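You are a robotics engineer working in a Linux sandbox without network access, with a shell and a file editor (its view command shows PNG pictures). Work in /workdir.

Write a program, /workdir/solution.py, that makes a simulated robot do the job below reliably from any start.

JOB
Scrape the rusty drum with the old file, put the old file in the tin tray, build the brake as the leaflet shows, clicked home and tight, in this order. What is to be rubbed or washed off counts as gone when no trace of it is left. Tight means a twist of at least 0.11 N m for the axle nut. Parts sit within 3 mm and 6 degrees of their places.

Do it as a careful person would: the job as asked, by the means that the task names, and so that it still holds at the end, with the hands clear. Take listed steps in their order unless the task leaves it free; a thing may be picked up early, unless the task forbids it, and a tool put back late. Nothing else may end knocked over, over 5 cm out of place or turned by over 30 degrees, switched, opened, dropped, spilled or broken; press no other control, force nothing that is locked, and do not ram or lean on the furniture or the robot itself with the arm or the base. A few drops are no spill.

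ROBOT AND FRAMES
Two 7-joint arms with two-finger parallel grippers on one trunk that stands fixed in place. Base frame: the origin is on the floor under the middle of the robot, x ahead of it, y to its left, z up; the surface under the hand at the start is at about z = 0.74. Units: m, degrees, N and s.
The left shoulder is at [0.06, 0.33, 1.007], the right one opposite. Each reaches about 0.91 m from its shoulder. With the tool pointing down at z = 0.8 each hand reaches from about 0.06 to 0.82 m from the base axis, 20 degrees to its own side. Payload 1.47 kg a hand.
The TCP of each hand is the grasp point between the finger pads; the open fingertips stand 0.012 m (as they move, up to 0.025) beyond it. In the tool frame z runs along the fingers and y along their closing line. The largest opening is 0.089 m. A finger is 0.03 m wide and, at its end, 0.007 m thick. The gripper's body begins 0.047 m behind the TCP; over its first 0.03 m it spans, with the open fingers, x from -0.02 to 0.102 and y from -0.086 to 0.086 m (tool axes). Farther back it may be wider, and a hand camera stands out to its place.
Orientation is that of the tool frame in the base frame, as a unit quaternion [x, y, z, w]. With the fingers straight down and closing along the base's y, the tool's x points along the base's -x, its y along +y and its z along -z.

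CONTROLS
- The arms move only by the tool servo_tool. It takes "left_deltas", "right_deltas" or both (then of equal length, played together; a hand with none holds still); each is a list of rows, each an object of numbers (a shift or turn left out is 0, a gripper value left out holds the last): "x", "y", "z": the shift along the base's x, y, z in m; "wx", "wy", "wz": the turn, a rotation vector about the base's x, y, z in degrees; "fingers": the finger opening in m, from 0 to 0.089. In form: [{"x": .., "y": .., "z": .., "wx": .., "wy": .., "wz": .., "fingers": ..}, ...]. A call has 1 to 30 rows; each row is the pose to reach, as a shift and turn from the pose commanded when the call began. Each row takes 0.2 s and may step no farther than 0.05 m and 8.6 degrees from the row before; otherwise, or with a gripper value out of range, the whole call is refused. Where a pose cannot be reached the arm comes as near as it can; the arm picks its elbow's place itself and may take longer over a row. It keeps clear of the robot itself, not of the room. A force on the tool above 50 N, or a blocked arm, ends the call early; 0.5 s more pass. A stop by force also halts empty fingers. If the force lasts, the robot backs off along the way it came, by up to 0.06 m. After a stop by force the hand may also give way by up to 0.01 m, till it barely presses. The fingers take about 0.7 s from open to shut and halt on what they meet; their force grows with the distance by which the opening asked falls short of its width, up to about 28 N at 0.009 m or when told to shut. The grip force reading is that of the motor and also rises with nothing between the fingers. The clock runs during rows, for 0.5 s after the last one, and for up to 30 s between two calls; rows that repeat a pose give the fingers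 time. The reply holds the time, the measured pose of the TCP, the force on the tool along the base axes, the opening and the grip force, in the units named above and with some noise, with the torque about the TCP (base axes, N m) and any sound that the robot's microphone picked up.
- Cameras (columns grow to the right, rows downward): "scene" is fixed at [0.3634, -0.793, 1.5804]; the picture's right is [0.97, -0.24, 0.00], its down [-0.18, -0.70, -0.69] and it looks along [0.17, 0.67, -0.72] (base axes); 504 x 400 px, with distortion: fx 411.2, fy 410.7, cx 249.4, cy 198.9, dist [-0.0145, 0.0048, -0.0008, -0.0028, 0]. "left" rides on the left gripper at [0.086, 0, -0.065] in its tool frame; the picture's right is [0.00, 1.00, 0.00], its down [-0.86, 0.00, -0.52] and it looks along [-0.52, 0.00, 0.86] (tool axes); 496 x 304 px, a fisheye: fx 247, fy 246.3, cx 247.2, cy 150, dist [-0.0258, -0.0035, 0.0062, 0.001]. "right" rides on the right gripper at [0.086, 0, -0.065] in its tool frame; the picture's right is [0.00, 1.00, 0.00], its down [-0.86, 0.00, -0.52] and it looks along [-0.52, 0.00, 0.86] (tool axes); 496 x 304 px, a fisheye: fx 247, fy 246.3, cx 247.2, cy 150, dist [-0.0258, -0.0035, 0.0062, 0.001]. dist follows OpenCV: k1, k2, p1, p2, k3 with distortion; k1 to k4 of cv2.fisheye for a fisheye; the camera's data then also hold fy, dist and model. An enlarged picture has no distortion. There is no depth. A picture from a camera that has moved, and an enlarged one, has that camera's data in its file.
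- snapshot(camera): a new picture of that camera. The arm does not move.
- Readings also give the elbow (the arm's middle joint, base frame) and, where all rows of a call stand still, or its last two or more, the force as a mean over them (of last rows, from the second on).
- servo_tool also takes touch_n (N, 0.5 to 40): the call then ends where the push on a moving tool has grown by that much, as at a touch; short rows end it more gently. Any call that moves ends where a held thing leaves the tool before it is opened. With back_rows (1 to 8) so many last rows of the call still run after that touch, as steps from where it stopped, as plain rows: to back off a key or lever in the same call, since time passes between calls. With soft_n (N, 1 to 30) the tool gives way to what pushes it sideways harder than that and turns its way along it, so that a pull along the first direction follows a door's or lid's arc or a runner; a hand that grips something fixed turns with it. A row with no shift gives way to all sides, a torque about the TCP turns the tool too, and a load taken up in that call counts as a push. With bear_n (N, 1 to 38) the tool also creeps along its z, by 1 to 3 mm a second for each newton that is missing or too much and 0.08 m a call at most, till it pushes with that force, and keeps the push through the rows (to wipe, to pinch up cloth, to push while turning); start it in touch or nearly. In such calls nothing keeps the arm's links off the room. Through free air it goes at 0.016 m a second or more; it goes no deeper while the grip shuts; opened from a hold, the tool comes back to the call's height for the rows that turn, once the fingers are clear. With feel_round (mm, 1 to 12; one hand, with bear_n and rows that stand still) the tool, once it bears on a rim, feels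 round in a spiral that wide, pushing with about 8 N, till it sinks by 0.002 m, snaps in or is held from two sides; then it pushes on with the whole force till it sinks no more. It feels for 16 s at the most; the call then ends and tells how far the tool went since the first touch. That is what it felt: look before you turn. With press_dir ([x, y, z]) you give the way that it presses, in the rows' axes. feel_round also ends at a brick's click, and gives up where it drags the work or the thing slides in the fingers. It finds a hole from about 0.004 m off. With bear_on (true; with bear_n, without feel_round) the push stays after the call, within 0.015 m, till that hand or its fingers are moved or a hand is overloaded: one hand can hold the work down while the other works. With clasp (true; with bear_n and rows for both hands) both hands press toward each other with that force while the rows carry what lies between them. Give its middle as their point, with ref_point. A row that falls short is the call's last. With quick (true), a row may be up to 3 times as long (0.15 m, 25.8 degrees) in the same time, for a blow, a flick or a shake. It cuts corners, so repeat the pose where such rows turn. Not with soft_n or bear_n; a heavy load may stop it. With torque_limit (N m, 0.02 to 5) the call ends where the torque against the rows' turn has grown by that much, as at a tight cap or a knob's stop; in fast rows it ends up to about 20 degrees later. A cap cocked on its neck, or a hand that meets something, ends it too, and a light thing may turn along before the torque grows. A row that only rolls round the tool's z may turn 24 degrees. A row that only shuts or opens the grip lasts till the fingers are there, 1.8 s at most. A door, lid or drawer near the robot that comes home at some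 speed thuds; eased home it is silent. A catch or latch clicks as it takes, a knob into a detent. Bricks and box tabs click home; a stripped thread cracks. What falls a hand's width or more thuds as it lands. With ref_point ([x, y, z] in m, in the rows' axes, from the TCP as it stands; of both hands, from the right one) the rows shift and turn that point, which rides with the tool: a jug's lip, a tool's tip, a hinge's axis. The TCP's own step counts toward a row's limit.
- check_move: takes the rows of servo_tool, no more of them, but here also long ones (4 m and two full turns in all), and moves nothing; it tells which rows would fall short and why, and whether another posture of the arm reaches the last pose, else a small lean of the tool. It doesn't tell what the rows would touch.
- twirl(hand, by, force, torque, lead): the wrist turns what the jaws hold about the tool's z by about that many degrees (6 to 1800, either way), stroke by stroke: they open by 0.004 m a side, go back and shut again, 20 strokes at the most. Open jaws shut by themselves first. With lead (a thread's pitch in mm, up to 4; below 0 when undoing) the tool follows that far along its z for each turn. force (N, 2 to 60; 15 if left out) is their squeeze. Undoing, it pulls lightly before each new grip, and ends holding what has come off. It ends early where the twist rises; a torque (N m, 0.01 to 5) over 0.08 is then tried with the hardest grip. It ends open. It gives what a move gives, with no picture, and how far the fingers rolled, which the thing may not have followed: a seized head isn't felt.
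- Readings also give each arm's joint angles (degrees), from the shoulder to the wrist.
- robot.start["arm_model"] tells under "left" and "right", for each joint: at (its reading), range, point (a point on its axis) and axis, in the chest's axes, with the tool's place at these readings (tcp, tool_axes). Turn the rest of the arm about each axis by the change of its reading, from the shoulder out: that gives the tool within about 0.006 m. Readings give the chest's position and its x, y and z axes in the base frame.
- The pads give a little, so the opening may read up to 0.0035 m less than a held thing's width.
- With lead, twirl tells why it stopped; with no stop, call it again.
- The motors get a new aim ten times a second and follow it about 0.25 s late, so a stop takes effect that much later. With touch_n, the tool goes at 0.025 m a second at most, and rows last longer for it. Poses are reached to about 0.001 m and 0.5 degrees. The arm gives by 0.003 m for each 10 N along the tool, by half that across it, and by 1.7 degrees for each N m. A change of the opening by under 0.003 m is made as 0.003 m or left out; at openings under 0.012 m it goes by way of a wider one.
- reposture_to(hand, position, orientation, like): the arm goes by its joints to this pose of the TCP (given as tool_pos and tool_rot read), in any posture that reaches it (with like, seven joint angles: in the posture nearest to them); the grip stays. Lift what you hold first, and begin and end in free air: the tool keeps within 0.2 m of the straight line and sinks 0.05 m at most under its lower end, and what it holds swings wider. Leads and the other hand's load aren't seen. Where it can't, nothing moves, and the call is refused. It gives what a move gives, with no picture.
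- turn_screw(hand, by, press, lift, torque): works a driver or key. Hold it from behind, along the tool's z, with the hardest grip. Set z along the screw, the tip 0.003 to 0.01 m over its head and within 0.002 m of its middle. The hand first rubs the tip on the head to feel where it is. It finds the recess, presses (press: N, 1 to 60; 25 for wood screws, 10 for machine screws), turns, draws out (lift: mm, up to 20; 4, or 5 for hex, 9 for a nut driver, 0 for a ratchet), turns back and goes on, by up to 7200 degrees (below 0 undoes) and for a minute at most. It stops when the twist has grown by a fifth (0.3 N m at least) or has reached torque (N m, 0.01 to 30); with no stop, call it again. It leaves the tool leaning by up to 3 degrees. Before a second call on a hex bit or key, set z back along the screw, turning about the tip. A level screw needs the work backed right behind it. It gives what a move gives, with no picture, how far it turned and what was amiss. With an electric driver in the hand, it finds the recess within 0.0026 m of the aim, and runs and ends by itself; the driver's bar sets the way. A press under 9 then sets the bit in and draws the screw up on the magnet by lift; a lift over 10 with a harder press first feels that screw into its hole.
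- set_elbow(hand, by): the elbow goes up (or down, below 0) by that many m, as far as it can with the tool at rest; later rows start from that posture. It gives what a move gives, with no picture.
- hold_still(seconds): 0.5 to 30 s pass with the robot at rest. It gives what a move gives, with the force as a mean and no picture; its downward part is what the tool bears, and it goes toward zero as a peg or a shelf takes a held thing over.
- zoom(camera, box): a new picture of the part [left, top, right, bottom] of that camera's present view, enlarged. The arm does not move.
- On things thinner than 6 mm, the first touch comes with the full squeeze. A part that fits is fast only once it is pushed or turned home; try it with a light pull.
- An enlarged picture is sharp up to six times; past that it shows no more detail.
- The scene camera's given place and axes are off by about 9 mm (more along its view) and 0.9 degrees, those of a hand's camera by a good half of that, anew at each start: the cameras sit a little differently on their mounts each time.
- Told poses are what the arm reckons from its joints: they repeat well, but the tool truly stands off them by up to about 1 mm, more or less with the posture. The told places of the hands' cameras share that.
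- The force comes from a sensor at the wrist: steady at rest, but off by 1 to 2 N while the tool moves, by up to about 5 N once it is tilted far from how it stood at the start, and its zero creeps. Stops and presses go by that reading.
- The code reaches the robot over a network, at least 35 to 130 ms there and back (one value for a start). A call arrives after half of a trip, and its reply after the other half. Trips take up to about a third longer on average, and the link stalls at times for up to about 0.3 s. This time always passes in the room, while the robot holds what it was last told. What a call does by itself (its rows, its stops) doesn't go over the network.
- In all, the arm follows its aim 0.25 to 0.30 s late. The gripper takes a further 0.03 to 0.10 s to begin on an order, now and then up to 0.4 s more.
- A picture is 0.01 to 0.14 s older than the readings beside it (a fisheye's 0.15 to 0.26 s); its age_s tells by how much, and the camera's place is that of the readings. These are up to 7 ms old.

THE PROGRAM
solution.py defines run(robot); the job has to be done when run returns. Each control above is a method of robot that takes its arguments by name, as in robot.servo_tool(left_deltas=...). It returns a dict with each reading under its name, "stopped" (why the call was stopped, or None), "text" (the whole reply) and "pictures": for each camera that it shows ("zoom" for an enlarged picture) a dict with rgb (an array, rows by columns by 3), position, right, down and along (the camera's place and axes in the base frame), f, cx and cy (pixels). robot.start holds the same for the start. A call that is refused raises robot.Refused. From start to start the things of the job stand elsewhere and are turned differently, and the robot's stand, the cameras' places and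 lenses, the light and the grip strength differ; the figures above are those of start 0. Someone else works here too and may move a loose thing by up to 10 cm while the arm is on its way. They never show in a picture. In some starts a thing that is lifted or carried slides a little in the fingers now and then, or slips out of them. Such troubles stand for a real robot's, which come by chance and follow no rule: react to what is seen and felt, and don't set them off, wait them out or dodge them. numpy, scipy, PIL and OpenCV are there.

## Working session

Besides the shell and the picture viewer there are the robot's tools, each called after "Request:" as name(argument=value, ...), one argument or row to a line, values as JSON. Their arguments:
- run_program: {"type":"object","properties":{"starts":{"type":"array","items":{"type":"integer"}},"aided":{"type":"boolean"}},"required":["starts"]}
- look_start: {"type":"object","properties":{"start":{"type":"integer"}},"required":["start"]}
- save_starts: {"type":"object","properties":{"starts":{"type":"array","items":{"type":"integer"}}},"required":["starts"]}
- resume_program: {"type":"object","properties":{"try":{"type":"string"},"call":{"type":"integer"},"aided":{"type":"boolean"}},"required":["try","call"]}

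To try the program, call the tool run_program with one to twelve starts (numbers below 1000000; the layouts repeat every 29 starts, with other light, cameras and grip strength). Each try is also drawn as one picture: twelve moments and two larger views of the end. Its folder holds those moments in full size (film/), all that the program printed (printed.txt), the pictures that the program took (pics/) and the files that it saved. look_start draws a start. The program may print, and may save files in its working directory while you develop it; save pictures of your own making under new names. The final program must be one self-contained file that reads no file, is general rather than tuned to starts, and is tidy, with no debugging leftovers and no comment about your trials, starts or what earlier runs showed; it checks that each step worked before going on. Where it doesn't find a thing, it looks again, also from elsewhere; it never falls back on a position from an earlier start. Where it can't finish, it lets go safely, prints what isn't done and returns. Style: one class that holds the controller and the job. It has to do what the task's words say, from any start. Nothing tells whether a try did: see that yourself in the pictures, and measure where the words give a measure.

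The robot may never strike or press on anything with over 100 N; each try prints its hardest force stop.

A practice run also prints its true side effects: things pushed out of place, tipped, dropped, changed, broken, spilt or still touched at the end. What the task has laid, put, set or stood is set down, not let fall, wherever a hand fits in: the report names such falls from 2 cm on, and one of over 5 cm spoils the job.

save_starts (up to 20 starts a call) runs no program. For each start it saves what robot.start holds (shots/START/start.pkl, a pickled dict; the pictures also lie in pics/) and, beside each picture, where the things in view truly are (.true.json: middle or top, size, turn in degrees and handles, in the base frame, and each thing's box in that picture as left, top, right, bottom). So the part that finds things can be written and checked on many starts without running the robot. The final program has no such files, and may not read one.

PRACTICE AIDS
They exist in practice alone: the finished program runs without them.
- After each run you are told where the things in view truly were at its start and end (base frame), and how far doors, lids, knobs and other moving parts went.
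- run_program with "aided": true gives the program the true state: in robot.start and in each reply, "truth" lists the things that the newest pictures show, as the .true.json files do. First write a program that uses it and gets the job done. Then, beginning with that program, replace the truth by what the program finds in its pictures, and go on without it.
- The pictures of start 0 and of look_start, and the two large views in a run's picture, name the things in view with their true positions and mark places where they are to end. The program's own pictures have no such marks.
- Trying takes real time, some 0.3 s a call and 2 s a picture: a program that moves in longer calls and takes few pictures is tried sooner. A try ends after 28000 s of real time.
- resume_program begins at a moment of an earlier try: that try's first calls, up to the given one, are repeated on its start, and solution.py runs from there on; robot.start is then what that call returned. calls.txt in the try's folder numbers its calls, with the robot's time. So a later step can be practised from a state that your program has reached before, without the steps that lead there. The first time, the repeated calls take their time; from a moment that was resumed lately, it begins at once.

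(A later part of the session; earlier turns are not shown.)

View /workdir/view/a.png

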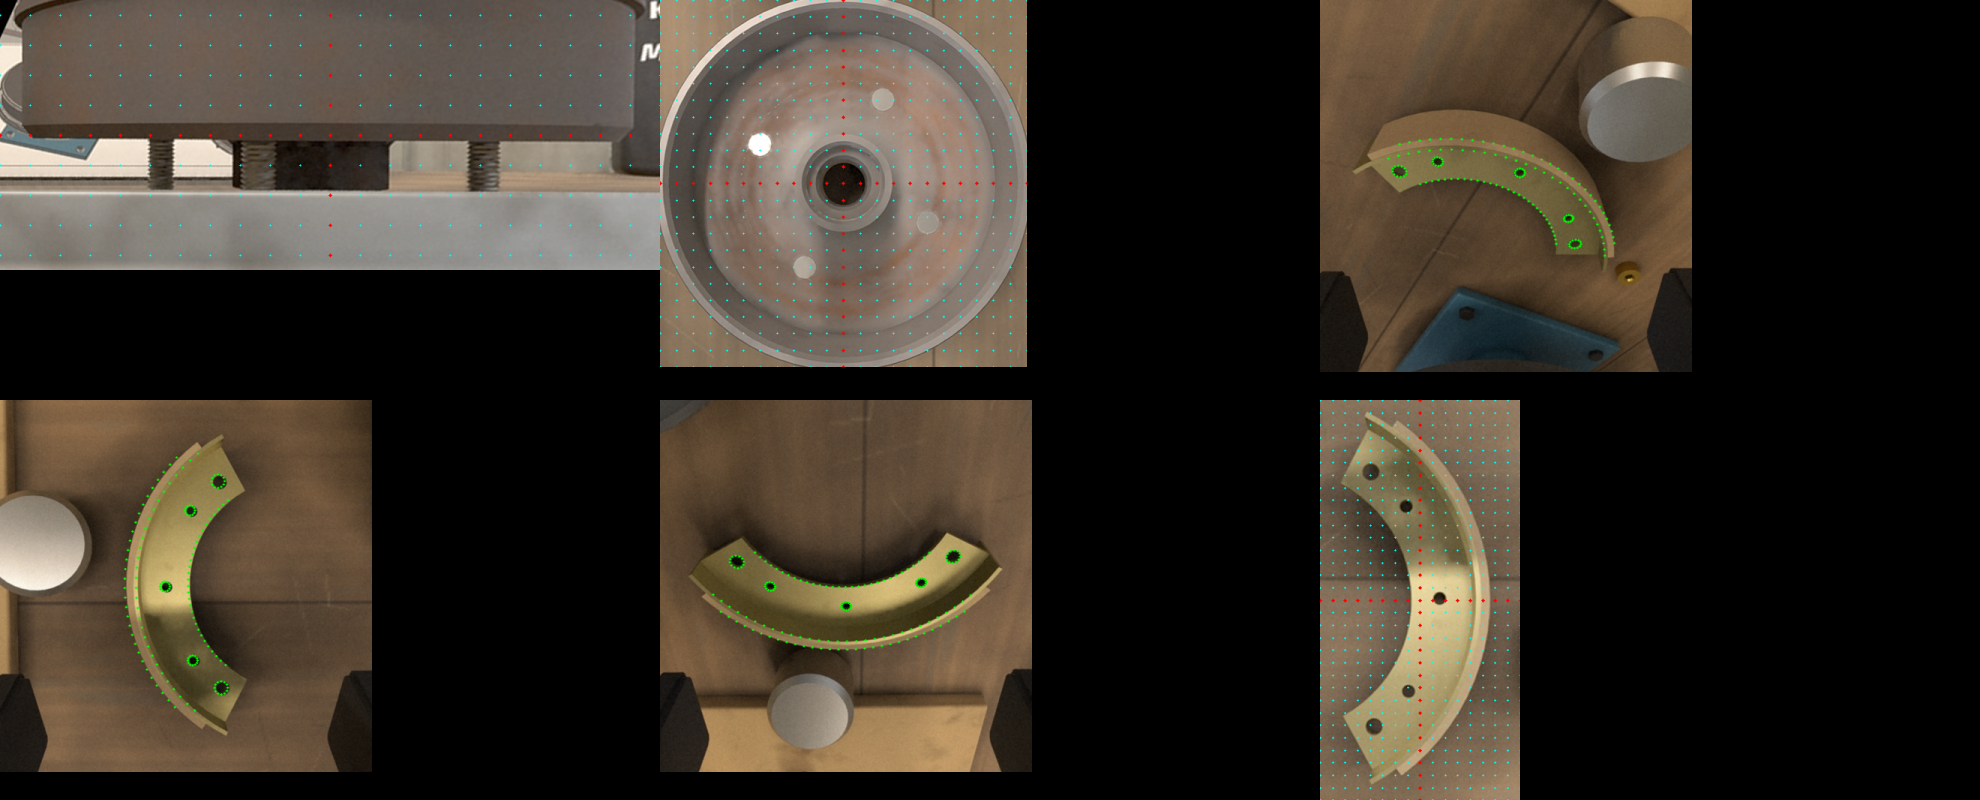

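View /workdir/view/b.png

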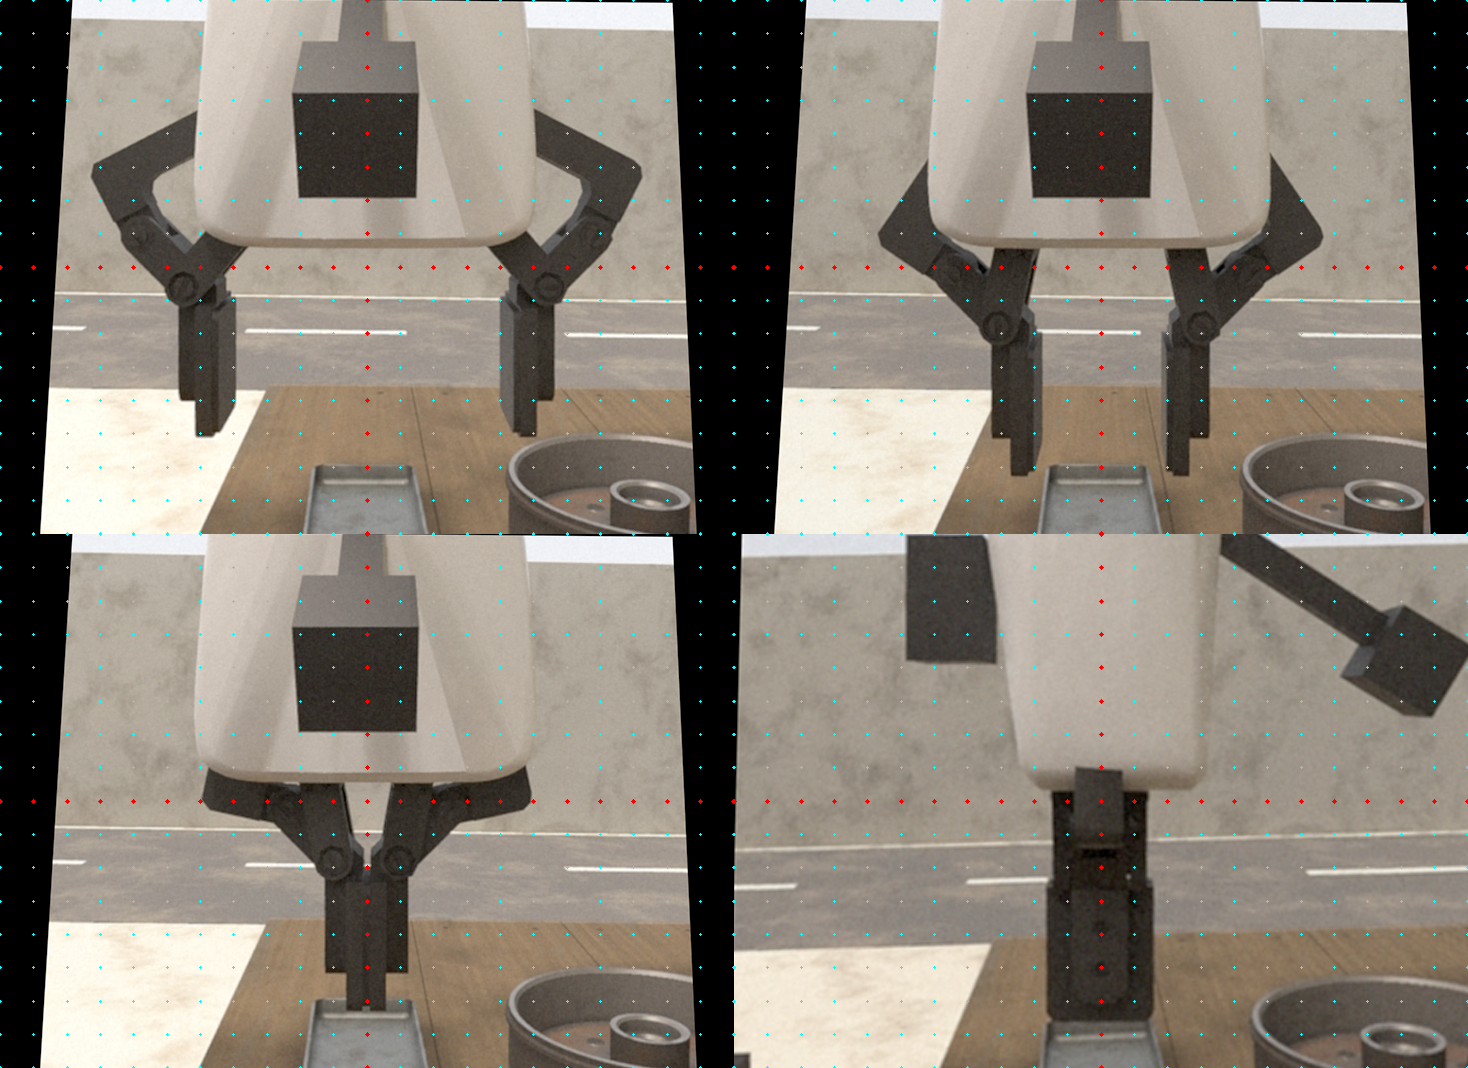

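```bash
cd /workdir; ls; cat tools/explib.py; cat tools/geo.py
```

```text
c1.py
c2.py
cal0.pkl
e1.py
m1.py
m2.py
m3.py
m4.py
m5.py
pics
runs
shots
solution.py
start0
tools
view
import numpy as np, cv2, pickle
from scipy.spatial.transform import Rotation as Rot
np.set_printoptions(precision=4,suppress=True,linewidth=170)
CAM=np.array([0.0862,0,-0.0651]); ALONG=np.array([-0.5171,0,0.856])
ARM={'left': {'at': [86.88, -32.02, -47.3, 107.95, -23.08, 94.51, -137.68], 'range': [[-175.0, 175.0], [-116.0, 118.0], [-175.0, 175.0], [-3.0, 181.0], [-175.0, 175.0], [-95.0, 178.0], [-175.0, 175.0]], 'point': [[0.06, 0.33, 0.0], [0.06, 0.33, 0.0], [0.0516, 0.4851, 0.2484], [0.0917, 0.4571, 0.2673], [0.3602, 0.2534, 0.3661], [0.3602, 0.2534, 0.3661], [0.4166, 0.2022, 0.2692]], 'axis': [[0.0, 0.0, -1.0], [0.9985, 0.0543, 0.0], [0.0288, -0.5294, -0.8479], [0.6432, 0.6591, -0.3897], [-0.7368, 0.6713, -0.0808], [0.6734, 0.7392, 0.0011], [-0.0024, 0.0007, 1.0]], 'slides': [False, False, False, False, False, False, False], 'tcp': [0.417, 0.2021, 0.1194], 'tool_axes': [[-1.0, 0.0003, -0.0024], [0.0003, 1.0, -0.0007], [0.0024, -0.0007, -1.0]]}, 'right': {'at': [56.77, -24.31, -19.02, 109.67, -7.73, 93.42, -141.1], 'range': [[-175.0, 175.0], [-116.0, 118.0], [-175.0, 175.0], [-3.0, 181.0], [-175.0, 175.0], [-95.0, 178.0], [-175.0, 175.0]], 'point': [[0.06, -0.33, 0.0], [0.06, -0.33, 0.0], [-0.0061, -0.4309, 0.267], [0.033, -0.4024, 0.2874], [0.3021, -0.1989, 0.3846], [0.3021, -0.1989, 0.3846], [0.3613, -0.1512, 0.2876]], 'axis': [[0.0, 0.0, 1.0], [-0.8364, 0.548, 0.0], [-0.2257, -0.3444, 0.9113], [-0.6281, 0.7665, 0.1342], [0.7772, 0.6264, 0.0598], [-0.6275, 0.7786, -0.0001], [0.0001, 0.0, -1.0]], 'slides': [False, False, False, False, False, False, False], 'tcp': [0.3614, -0.1512, 0.1378], 'tool_axes':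 [[-1.0, 0.0005, -0.0001], [0.0005, 1.0, 0.0], [0.0001, 0.0, -1.0]]}}
def downR(yaw=0.0, pitch=0.0, roll=0.0):
    "fingers down; yaw = heading of the tool x (camera side); pitch>0 lifts the camera side"
    return Rot.from_euler('z',yaw,degrees=True)*Rot.from_euler('y',-pitch,degrees=True)*Rot.from_euler('x',180+roll,degrees=True)
def rodr(a,t):
    K=np.array([[0,-a[2],a[1]],[a[2],0,-a[0]],[-a[1],a[0],0]])
    return np.eye(3)+np.sin(t)*K+(1-np.cos(t))*K@K
class X:
    def fk(s,h,q):
        m=s.r.start['arm_model'][h] if 'arm_model' in s.r.start else ARM[h]
        R=np.eye(3); t=np.array([0,0,1.007]); ax=[]; pts=[]
        for a,p,d in zip(m['axis'],m['point'],np.radians(np.array(q)-m['at'])):
            a=np.array(a)/np.linalg.norm(a); p=np.array(p)
            ax.append(R@a); pts.append(R@p+t)
            E=rodr(a,d); t=t+R@(p-E@p); R=R@E
        tcp=R@np.array(m['tcp'])+t; ax=np.array(ax); pts=np.array(pts)
        J=np.vstack([np.cross(ax,tcp-pts).T,ax.T])
        return tcp,Rot.from_matrix(R@np.array(m['tool_axes']).T),J,pts
    def ik(s,h,p,R,q,n=60,pull=0.3,limits=True):
        q=np.array(q,float); lo,hi=np.array(ARM[h]['range']).T
        for i in range(n):
            t,Q,J,_=s.fk(h,q); e=np.r_[p-t,(R*Q.inv()).as_rotvec()*0.3]; J=J.copy(); J[3:]*=0.3
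            Ji=J.T@np.linalg.inv(J@J.T+1e-4*np.eye(6))
            z=np.zeros(7); z[[2,4]]=-pull*np.radians(q[[2,4]]) if i<n-5 else 0
            d=np.degrees(Ji@e+z-Ji@(J@z)); d*=min(1,20/max(np.abs(d).max(),1e-9)); q+=d
            if limits: q=np.clip(q,lo+3,hi-3)
        return q,np.linalg.norm(e)
    def natural(s,h,p,R):
        sg=-1 if h=='left' else 1; az=np.degrees(np.arctan2(p[1]+sg*0.33,p[0]-0.06))
        xx=R.apply([1,0,0]); w=(np.degrees(np.arctan2(xx[1],xx[0]))-az+180)%360-180
        return s.ik(h,p,R,[sg*az,20,0,80,0,70,-sg*w])
    def go(s,h,p,R,f=None,step=0.045,astep=8,hold=1,**kw):
        p0,R0=s.cmd[h]; p=np.array(p,float); q0=np.array(s.last[h+'_joint angles'])
        z0,z1=R0.apply([0,0,1]),R.apply([0,0,1]); c=np.cross(z0,z1); an=np.arctan2(np.linalg.norm(c),z0@z1)
        sw=c/max(np.linalg.norm(c),1e-9)*an
        tw=((Rot.from_rotvec(sw)*R0).inv()*R).as_rotvec()[2]
        qn,e=s.natural(h,p,R)
        if e>0.002 and not kw.pop('force',0):
            print('UNREACH',p,e); return None
        kw.pop('force',0)
        def mk(tw):
            n=max(1,int(np.ceil(max(np.linalg.norm(p-p0)/step,np.degrees(abs(tw)+an)/astep))))
            return [(p0+(p-p0)*i/n,Rot.from_rotvec(sw*i/n)*R0*Rot.from_rotvec([0,0,tw*i/n])) for i in range(1,n+1)]
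        q=q0
        for a,b in mk(tw): q,_=s.ik(h,a,b,q,n=3,pull=0,limits=False)
        k=np.round((qn[6]-q[6])/360)*(-1 if h=='left' else 1)
        path=mk(tw+2*np.pi*k)
        return s.rows(h,path+[path[-1]]*hold,f,**kw)
    def __init__(s,robot):
        s.r=robot; s.last=robot.start; s.log=[]
        s.cmd={h:[np.array(s.last[h+'_tool_pos']),Rot.from_quat(s.last[h+'_tool_rot'])] for h in('left','right')}
    def pose(s,h): return np.array(s.last[h+'_tool_pos']),Rot.from_quat(s.last[h+'_tool_rot'])
    def rows(s,h,path,f=None,**kw):
        k=0
        while k<len(path):
            p0,R0=s.cmd[h]; part=path[k:k+30]; rows=[]
            for p,R in part:
                a=p-p0; b=(R*R0.inv()).as_rotvec(degrees=True)
                row=dict(x=a[0],y=a[1],z=a[2],wx=b[0],wy=b[1],wz=b[2])
                if f is not None: row['fingers']=f
                rows.append({q:float(v) for q,v in row.items()})
            s.last=s.r.servo_tool(**{h+'_deltas':rows},**kw)
            if s.last['stopped']:
                print('STOP',s.last['stopped']); s.cmd[h]=list(s.pose(h)); return s.last
            if np.linalg.norm(s.pose(h)[0]-part[-1][0])>0.01 and not kw:
                print('SHORT',[l for l in s.last['text'].split('\n') if not l.startswith(('left_','right_','chest'))]); s.cmd[h]=list(s.pose(h)); return s.last
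            s.cmd[h]=list(part[-1]); k+=30
        return s.last
    def move(s,h,p=None,R=None,f=None,step=0.04,astep=8,hold=1,**kw):
        p0,R0=s.cmd[h]
        p=p0 if p is None else np.array(p,float); R=R0 if R is None else R
        d=p-p0; w=(R*R0.inv()).as_rotvec(degrees=True)
        n=max(1,int(np.ceil(max(np.linalg.norm(d)/step,np.linalg.norm(w)/astep))))
        path=[(p0+d*i/n,Rot.from_rotvec(w*i/n,degrees=True)*R0) for i in range(1,n+1)]
        return s.rows(h,path+[path[-1]]*hold,f,**kw)
    def show(s,h,tag=''):
        p,R=s.pose(h); L=s.last
        print(tag,'t',L['time'],h,'pos',p,'err mm',np.round((p-s.cmd[h][0])*1e3,1),'deg',np.round((R*s.cmd[h][1].inv()).as_rotvec(degrees=True),1),'F',L[h+'_contact_force'],'T',L[h+'_wrist_torque'],'w',L[h+'_grip_width'],L[h+'_gripper_force'],'q',L[h+'_joint angles'],{k:v for k,v in L.items() if 'sound' in k or 'heard' in k})
    def view(s,h,P,yaw,dist,pitch=0,roll=0):
        R=downR(yaw,pitch,roll); p=np.array(P)-R.apply(CAM+ALONG*dist)
        return s.go(h,p,R,hold=3)
    def proj(s,pic,P):
        P=np.atleast_2d(P)-pic['position']
        q=np.stack([P@pic['right'],P@pic['down'],P@pic['along']],1)
        if pic.get('model')=='fisheye':
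            r=np.hypot(q[:,0],q[:,1]); th=np.arctan2(r,q[:,2]); k=pic['dist']
            td=th*(1+k[0]*th**2+k[1]*th**4+k[2]*th**6+k[3]*th**8)/np.maximum(r,1e-9)
            return np.stack([pic['cx']+pic['f']*q[:,0]*td,pic['cy']+pic['fy']*q[:,1]*td],1)
        return np.stack([pic['cx']+pic['f']*q[:,0]/q[:,2],pic['cy']+pic.get('fy',pic['f'])*q[:,1]/q[:,2]],1)
    def zoom_at(s,cam,P,half,tag=''):
        pic=dict(s.r.start['pictures'][cam]) if cam in s.r.start.get('pictures',{}) else dict(f=247,fy=246.3,cx=247.2,cy=150,model='fisheye',dist=[-0.0258,-0.0035,0.0062,0.001])
        if cam!='scene':
            p,R=s.pose(cam); pic.update(position=p+R.apply(CAM),right=R.apply([0,1,0]),along=R.apply(ALONG),down=R.apply([-0.856,0,-0.5171]))
        u,v=s.proj(pic,P)[0]; d=np.linalg.norm(np.array(P)-pic['position']); a=pic['f']*half/d
        H,W=(304,496) if cam!='scene' else (400,504)
        box=[float(max(0,u-a)),float(max(0,v-a)),float(min(W,u+a)),float(min(H,v+a))]
        r=s.r.zoom(camera=cam,box=box); s.keep(r,'zoom',cam,tag); return r
    def snap(s,cam,tag=''):
        r=s.r.snapshot(camera=cam); s.keep(r,cam,cam,tag); return r
    def keep(s,r,key,cam,tag):
        s.log.append(dict(cmd={h:(c[0].copy(),c[1].as_quat()) for h,c in s.cmd.items()},pic=r['pictures'][key],cam=cam,tag=tag,last={k:v for k,v in s.last.items() if k not in('pictures','text')},reply={k:v for k,v in r.items() if k not in('pictures',)}))
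    def save(s): pickle.dump(s.log,open('log.pkl','wb'))
    def repost(s,h,p,R):
        q,e=s.natural(h,np.array(p),R)
        s.last=s.r.reposture_to(hand=h,position=[float(v) for v in p],orientation=[float(v) for v in R.as_quat()],like=[float(v) for v in q])
        s.cmd[h]=[np.array(p,float),R]; s.show(h,'repost')
import numpy as np, cv2, pickle
from scipy.spatial.transform import Rotation as Rot
np.set_printoptions(precision=4,suppress=True,linewidth=170)
def proj(pic,P):
    P=np.asarray(P,float); sh=P.shape[:-1]; P=P.reshape(-1,3)-pic['position']
    q=np.stack([P@pic['right'],P@pic['down'],P@pic['along']],1)
    if pic.get('model')=='fisheye':
        r=np.hypot(q[:,0],q[:,1]); th=np.arctan2(r,q[:,2]); k=pic['dist']
        td=th*(1+k[0]*th**2+k[1]*th**4+k[2]*th**6+k[3]*th**8)/np.maximum(r,1e-9)
        uv=np.stack([pic['cx']+pic['f']*q[:,0]*td,pic['cy']+pic['fy']*q[:,1]*td],1)
    else:
        x,y=q[:,0]/q[:,2],q[:,1]/q[:,2]
        if pic.get('model')=='radial':
            k=pic['dist']; r2=x*x+y*y; g=1+k[0]*r2+k[1]*r2**2+k[4]*r2**3
            x,y=x*g+2*k[2]*x*y+k[3]*(r2+2*x*x),y*g+k[2]*(r2+2*y*y)+2*k[3]*x*y
        uv=np.stack([pic['cx']+pic['f']*x,pic['cy']+pic.get('fy',pic['f'])*y],1)
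    return uv.reshape(*sh,2)
def ortho(pic,c,half,res,z):
    "picture up = +x, left = +y"
    hx,hy=(half,half) if np.isscalar(half) else half
    xs=c[0]+hx-np.arange(int(2*hx/res))*res; ys=c[1]+hy-np.arange(int(2*hy/res))*res
    P=np.stack(np.broadcast_arrays(xs[:,None],ys[None,:],z),-1)
    uv=proj(pic,P).astype(np.float32)
    return cv2.remap(pic['rgb'],uv[...,0],uv[...,1],cv2.INTER_CUBIC)
def bgr(a): return np.ascontiguousarray(a[...,::-1])
def rays(pic,uv):
    "unit rays in camera axes"
    uv=np.asarray(uv,float).reshape(-1,2)
    x=(uv[:,0]-pic['cx'])/pic['f']; y=(uv[:,1]-pic['cy'])/pic.get('fy',pic['f'])
    if pic.get('model')=='fisheye':
        td=np.hypot(x,y); th=td.copy(); k=pic['dist']
        for _ in range(6): th=td/(1+k[0]*th**2+k[1]*th**4+k[2]*th**6+k[3]*th**8)
        s=np.sin(th)/np.maximum(td,1e-9); return np.stack([x*s,y*s,np.cos(th)],1)
    d=np.stack([x,y,np.ones_like(x)],1); return d/np.linalg.norm(d,axis=1)[:,None]
def axes(pic): return np.stack([pic['right'],pic['down'],pic['along']],1)
def fixed(pic,d):
    A=axes(pic); B=A@Rot.from_rotvec(d[3:6]).as_matrix()
    q=dict(pic); q.update(position=pic['position']+A@d[:3],right=B[:,0],down=B[:,1],along=B[:,2]); return q
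def hit(pic,uv,z):
    d=rays(pic,uv)@axes(pic).T; t=(z-pic['position'][2])/d[:,2]; return pic['position']+d*t[:,None]
def field(pic,blur=0.8,floor=0.02):
    "double-angle edge field"
    a=np.log(pic['rgb'].astype(np.float32)+12); a=cv2.GaussianBlur(a,(0,0),0.7)
    gx=cv2.Sobel(a,-1,1,0)/8; gy=cv2.Sobel(a,-1,0,1)/8
    J=np.dstack([(gx*gx-gy*gy).mean(2),(2*gx*gy).mean(2),(gx*gx+gy*gy).mean(2)])
    if blur: J=cv2.GaussianBlur(J,(0,0),blur)
    return J[...,:2]/(np.sqrt(J[...,2:]*0.1**2)+J[...,2:]*0.5+floor**2)
def sample(img,uv):
    uv=np.asarray(uv,np.float32); sh=uv.shape[:-1]; n=int(np.prod(sh)); w=4096; m=-(-n//w)*w
    b=np.full((m,2),-9,np.float32); b[:n]=uv.reshape(-1,2)
    o=cv2.remap(img,b.reshape(-1,w,2),None,cv2.INTER_LINEAR)
    return o.reshape(m,-1)[:n].reshape(*sh,-1)
def edgescore(pic,F,P,T):
    a=proj(pic,P); t=proj(pic,P+T*1e-4)-a; t/=np.linalg.norm(t,axis=-1,keepdims=True)+1e-12
    f=sample(F,a); return f[...,0]*(t[...,1]**2-t[...,0]**2)-2*f[...,1]*t[...,0]*t[...,1]
def rzmap(pics,c,rs,zs,n=48,R=np.eye(3),span=(0,360)):
    a=np.radians(np.linspace(*span,n,endpoint=False)); S=0
    P=np.stack(np.broadcast_arrays(rs[None,:,None]*np.cos(a),rs[None,:,None]*np.sin(a),zs[:,None,None]),-1)@R.T+c
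    T=np.stack([-np.sin(a),np.cos(a),0*a],-1)@R.T
    for p in pics: S=S+edgescore(p,field(p),P,T).mean(-1)
    return S/len(pics)
def tri(pics,uvs):
    A=0;b=0
    for p,uv in zip(pics,uvs):
        d=axes(p)@rays(p,uv)[0]; N=np.eye(3)-np.outer(d,d); A=A+N; b=b+N@p['position']
    return np.linalg.solve(A,b)
def match(pic,P,T,rng,img=None):
    a=proj(pic,P); t=proj(pic,P+T*1e-4)-a; t/=np.linalg.norm(t,axis=-1,keepdims=True)+1e-12; n=t[:,::-1]*[1,-1]
    s=np.arange(-rng-1,rng+1.01,0.5)
    if img is None: img=np.sqrt(pic['rgb'].astype(np.float32)+4)
    pr=sum(sample(img,a[:,None]+n[:,None]*s[None,:,None]+t[:,None]*k) for k in(-1.5,0,1.5))/3
    g=np.linalg.norm(pr[:,4:]-pr[:,:-4],axis=-1); s=s[2:-2]
    pk=(g[:,1:-1]>=g[:,:-2])&(g[:,1:-1]>=g[:,2:])
    i=np.argmax(pk*g[:,1:-1]*np.exp(-0.5*(s[1:-1]/rng*1.3)**2),1)+1; k=np.arange(len(i))
    l,m,r=g[k,i-1],g[k,i],g[k,i+1]; d=s[i]+0.25*(l-r)/np.minimum(l-2*m+r,-1e-6)
    H,W=img.shape[:2]; ok=pk[k,i-1]&(a>rng+3).all(1)&(a<[W-rng-3,H-rng-3]).all(1)
    return a+n*d[:,None],n,ok*np.clip(m/0.8,0,1)
def fit(fn,x,pics,ranges=(8,5,3,2,1.5,1.5),scale=None,prior=None,verbose=False):
    "fn(x,i)->(pic,P,T,visible)"
    x=np.array(x,float); x0=x.copy(); imgs=[np.sqrt(p['rgb'].astype(np.float32)+4) for p in pics]
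    for rng in ranges:
        M=[]
        for i in range(len(pics)):
            p,P,T,v=fn(x,i); q,n,w=match(p,P,T,rng,imgs[i]); M.append((q,n,w*v))
        def res(x):
            out=[]
            for i,(q,n,w) in enumerate(M):
                p,P,T,v=fn(x,i); out.append(((proj(p,P)-q)*n).sum(1))
            return np.concatenate(out)
        w0=np.concatenate([m[2] for m in M]); r0=res(x)
        J=np.stack([(res(x+np.eye(len(x))[k]*1e-6)-r0)/1e-6 for k in range(len(x))],1); d=np.zeros(len(x))
        L=np.diag(1/np.square(prior)) if prior is not None else np.eye(len(x))*1e2
        for _ in range(5):
            r=r0+J@d; w=w0/(1+(r/(rng*0.35))**2)**2
            d=-np.linalg.solve((J.T*w)@J+L,(J.T*w)@r0+(L@(x-x0) if prior is not None else 0))
        x=x+d
    if verbose: print('fit: n',(w0>0.3).sum(),'med px',np.median(np.abs(r[w0>0.3])))
    return x
def circle(c,r,n=40,span=(0,360)):
    a=np.radians(np.linspace(*span,n,endpoint=False)); u=np.stack([np.cos(a),np.sin(a),0*a],1)
    return np.array(c)+r*u,np.stack([-u[:,1],u[:,0],0*a],1)
def line(a,b,n=8):
    a,b=np.array(a,float),np.array(b,float); t=(np.arange(n)+0.5)[:,None]/n
    return a+(b-a)*t,np.tile((b-a)/np.linalg.norm(b-a),(n,1))
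def sil(a,b,r,eye,n=8):
    P,T=line(a,b,n); e=eye-P; e-=T*(e*T).sum(1)[:,None]; d=np.linalg.norm(e,axis=1)[:,None]; e/=d
    k=np.minimum(r/d,1); s=np.cross(T,e)*np.sqrt(1-k*k)
    return np.vstack([P+r*(e*k+s),P+r*(e*k-s)]),np.vstack([T,T])
def cat(l): return np.vstack([a for a,b in l]),np.vstack([b for a,b in l])
def draw(pic,P,scale=2,col=(0,255,0)):
    a=cv2.resize(bgr(pic['rgb']),None,fx=scale,fy=scale,interpolation=cv2.INTER_CUBIC)
    for u,v in (proj(pic,P)+0.5)*scale-0.5:
        if abs(u)<1e4 and abs(v)<1e4: cv2.circle(a,(int(u*16),int(v*16)),16,col,-1,cv2.LINE_AA,4)
    return a
def peaks(S,rs,zs,k=12):
    m=(S==cv2.dilate(S,np.ones((7,7)))); i,j=np.nonzero(m); o=np.argsort(-S[i,j])[:k]
    return [(round(rs[b]*1e3,1),round(zs[a]*1e3,1),round(float(S[a,b]),2)) for a,b in zip(i[o],j[o])]
CAM=np.array([0.0862,0,-0.0651]); ALONG=np.array([-0.5171,0,0.856]); ALONG/=np.linalg.norm(ALONG)
CAL0={'left':np.r_[np.array([0.3,-3.4,-2.1])*1e-3,np.radians([-0.73,-0.27,0.55])],'right':np.r_[np.array([2.45,3.83,4.45])*1e-3,np.radians([-0.15,0.01,0.23])]}
def good(e):
    p=dict(e['pic']); h=e['cam']; t,R=np.array(e['last'][h+'_tool_pos']),Rot.from_quat(e['last'][h+'_tool_rot'])
    p.update(position=t+R.apply(CAM),right=R.apply([0,1,0]),along=R.apply(ALONG),down=R.apply(np.cross(ALONG,[0,1,0]))); return fixed(p,CAL0[h])
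def centre(pics,c,rings,span=0.003):
    F=[field(p) for p in pics]; best=None
    for sp in (span,span/4):
        g=np.linspace(-sp,sp,11); D=np.stack(np.meshgrid(g,g,g),-1).reshape(-1,1,3)
        P,T=cat([circle([0,0,z],r,24) for r,z in rings])
        S=sum(edgescore(p,f,P+c+D,T).mean(-1) for p,f in zip(pics,F)); c=c+D[np.argmax(S),0]
    return c
def plane(pic,o,ex,ey,hx,hy,res,grid=0.005):
    "rectified picture of a plane, with ticks"
    o,ex,ey=map(np.array,(o,ex,ey)); xs=np.arange(-hx,hx,res); ys=np.arange(hy,-hy,-res)
    uv=proj(pic,o+xs[None,:,None]*ex+ys[:,None,None]*ey).astype(np.float32)
    a=bgr(cv2.remap(pic['rgb'],uv[...,0],uv[...,1],cv2.INTER_CUBIC)); a=(255*(a/255.)**0.7).astype(np.uint8)
    for i in range(-int(hx/grid),int(hx/grid)+1):
        for j in range(-int(hy/grid),int(hy/grid)+1):
            cv2.circle(a,(int(round((i*grid+hx)/res)),int(round((hy-j*grid)/res))),2 if i==0 or j==0 else 1,(0,0,255) if i==0 or j==0 else (255,255,0),-1)
    return a
def peaks(S,rs,zs,k=12):
    m=(S==cv2.dilate(S,np.ones((5,5)))); i,j=np.nonzero(m); o=np.argsort(-S[i,j])[:k]
    return ' '.join('(r%.1f z%.1f %.2f)'%(rs[b]*1e3,zs[a]*1e3,S[a,b]) for a,b in zip(i[o],j[o]))
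```

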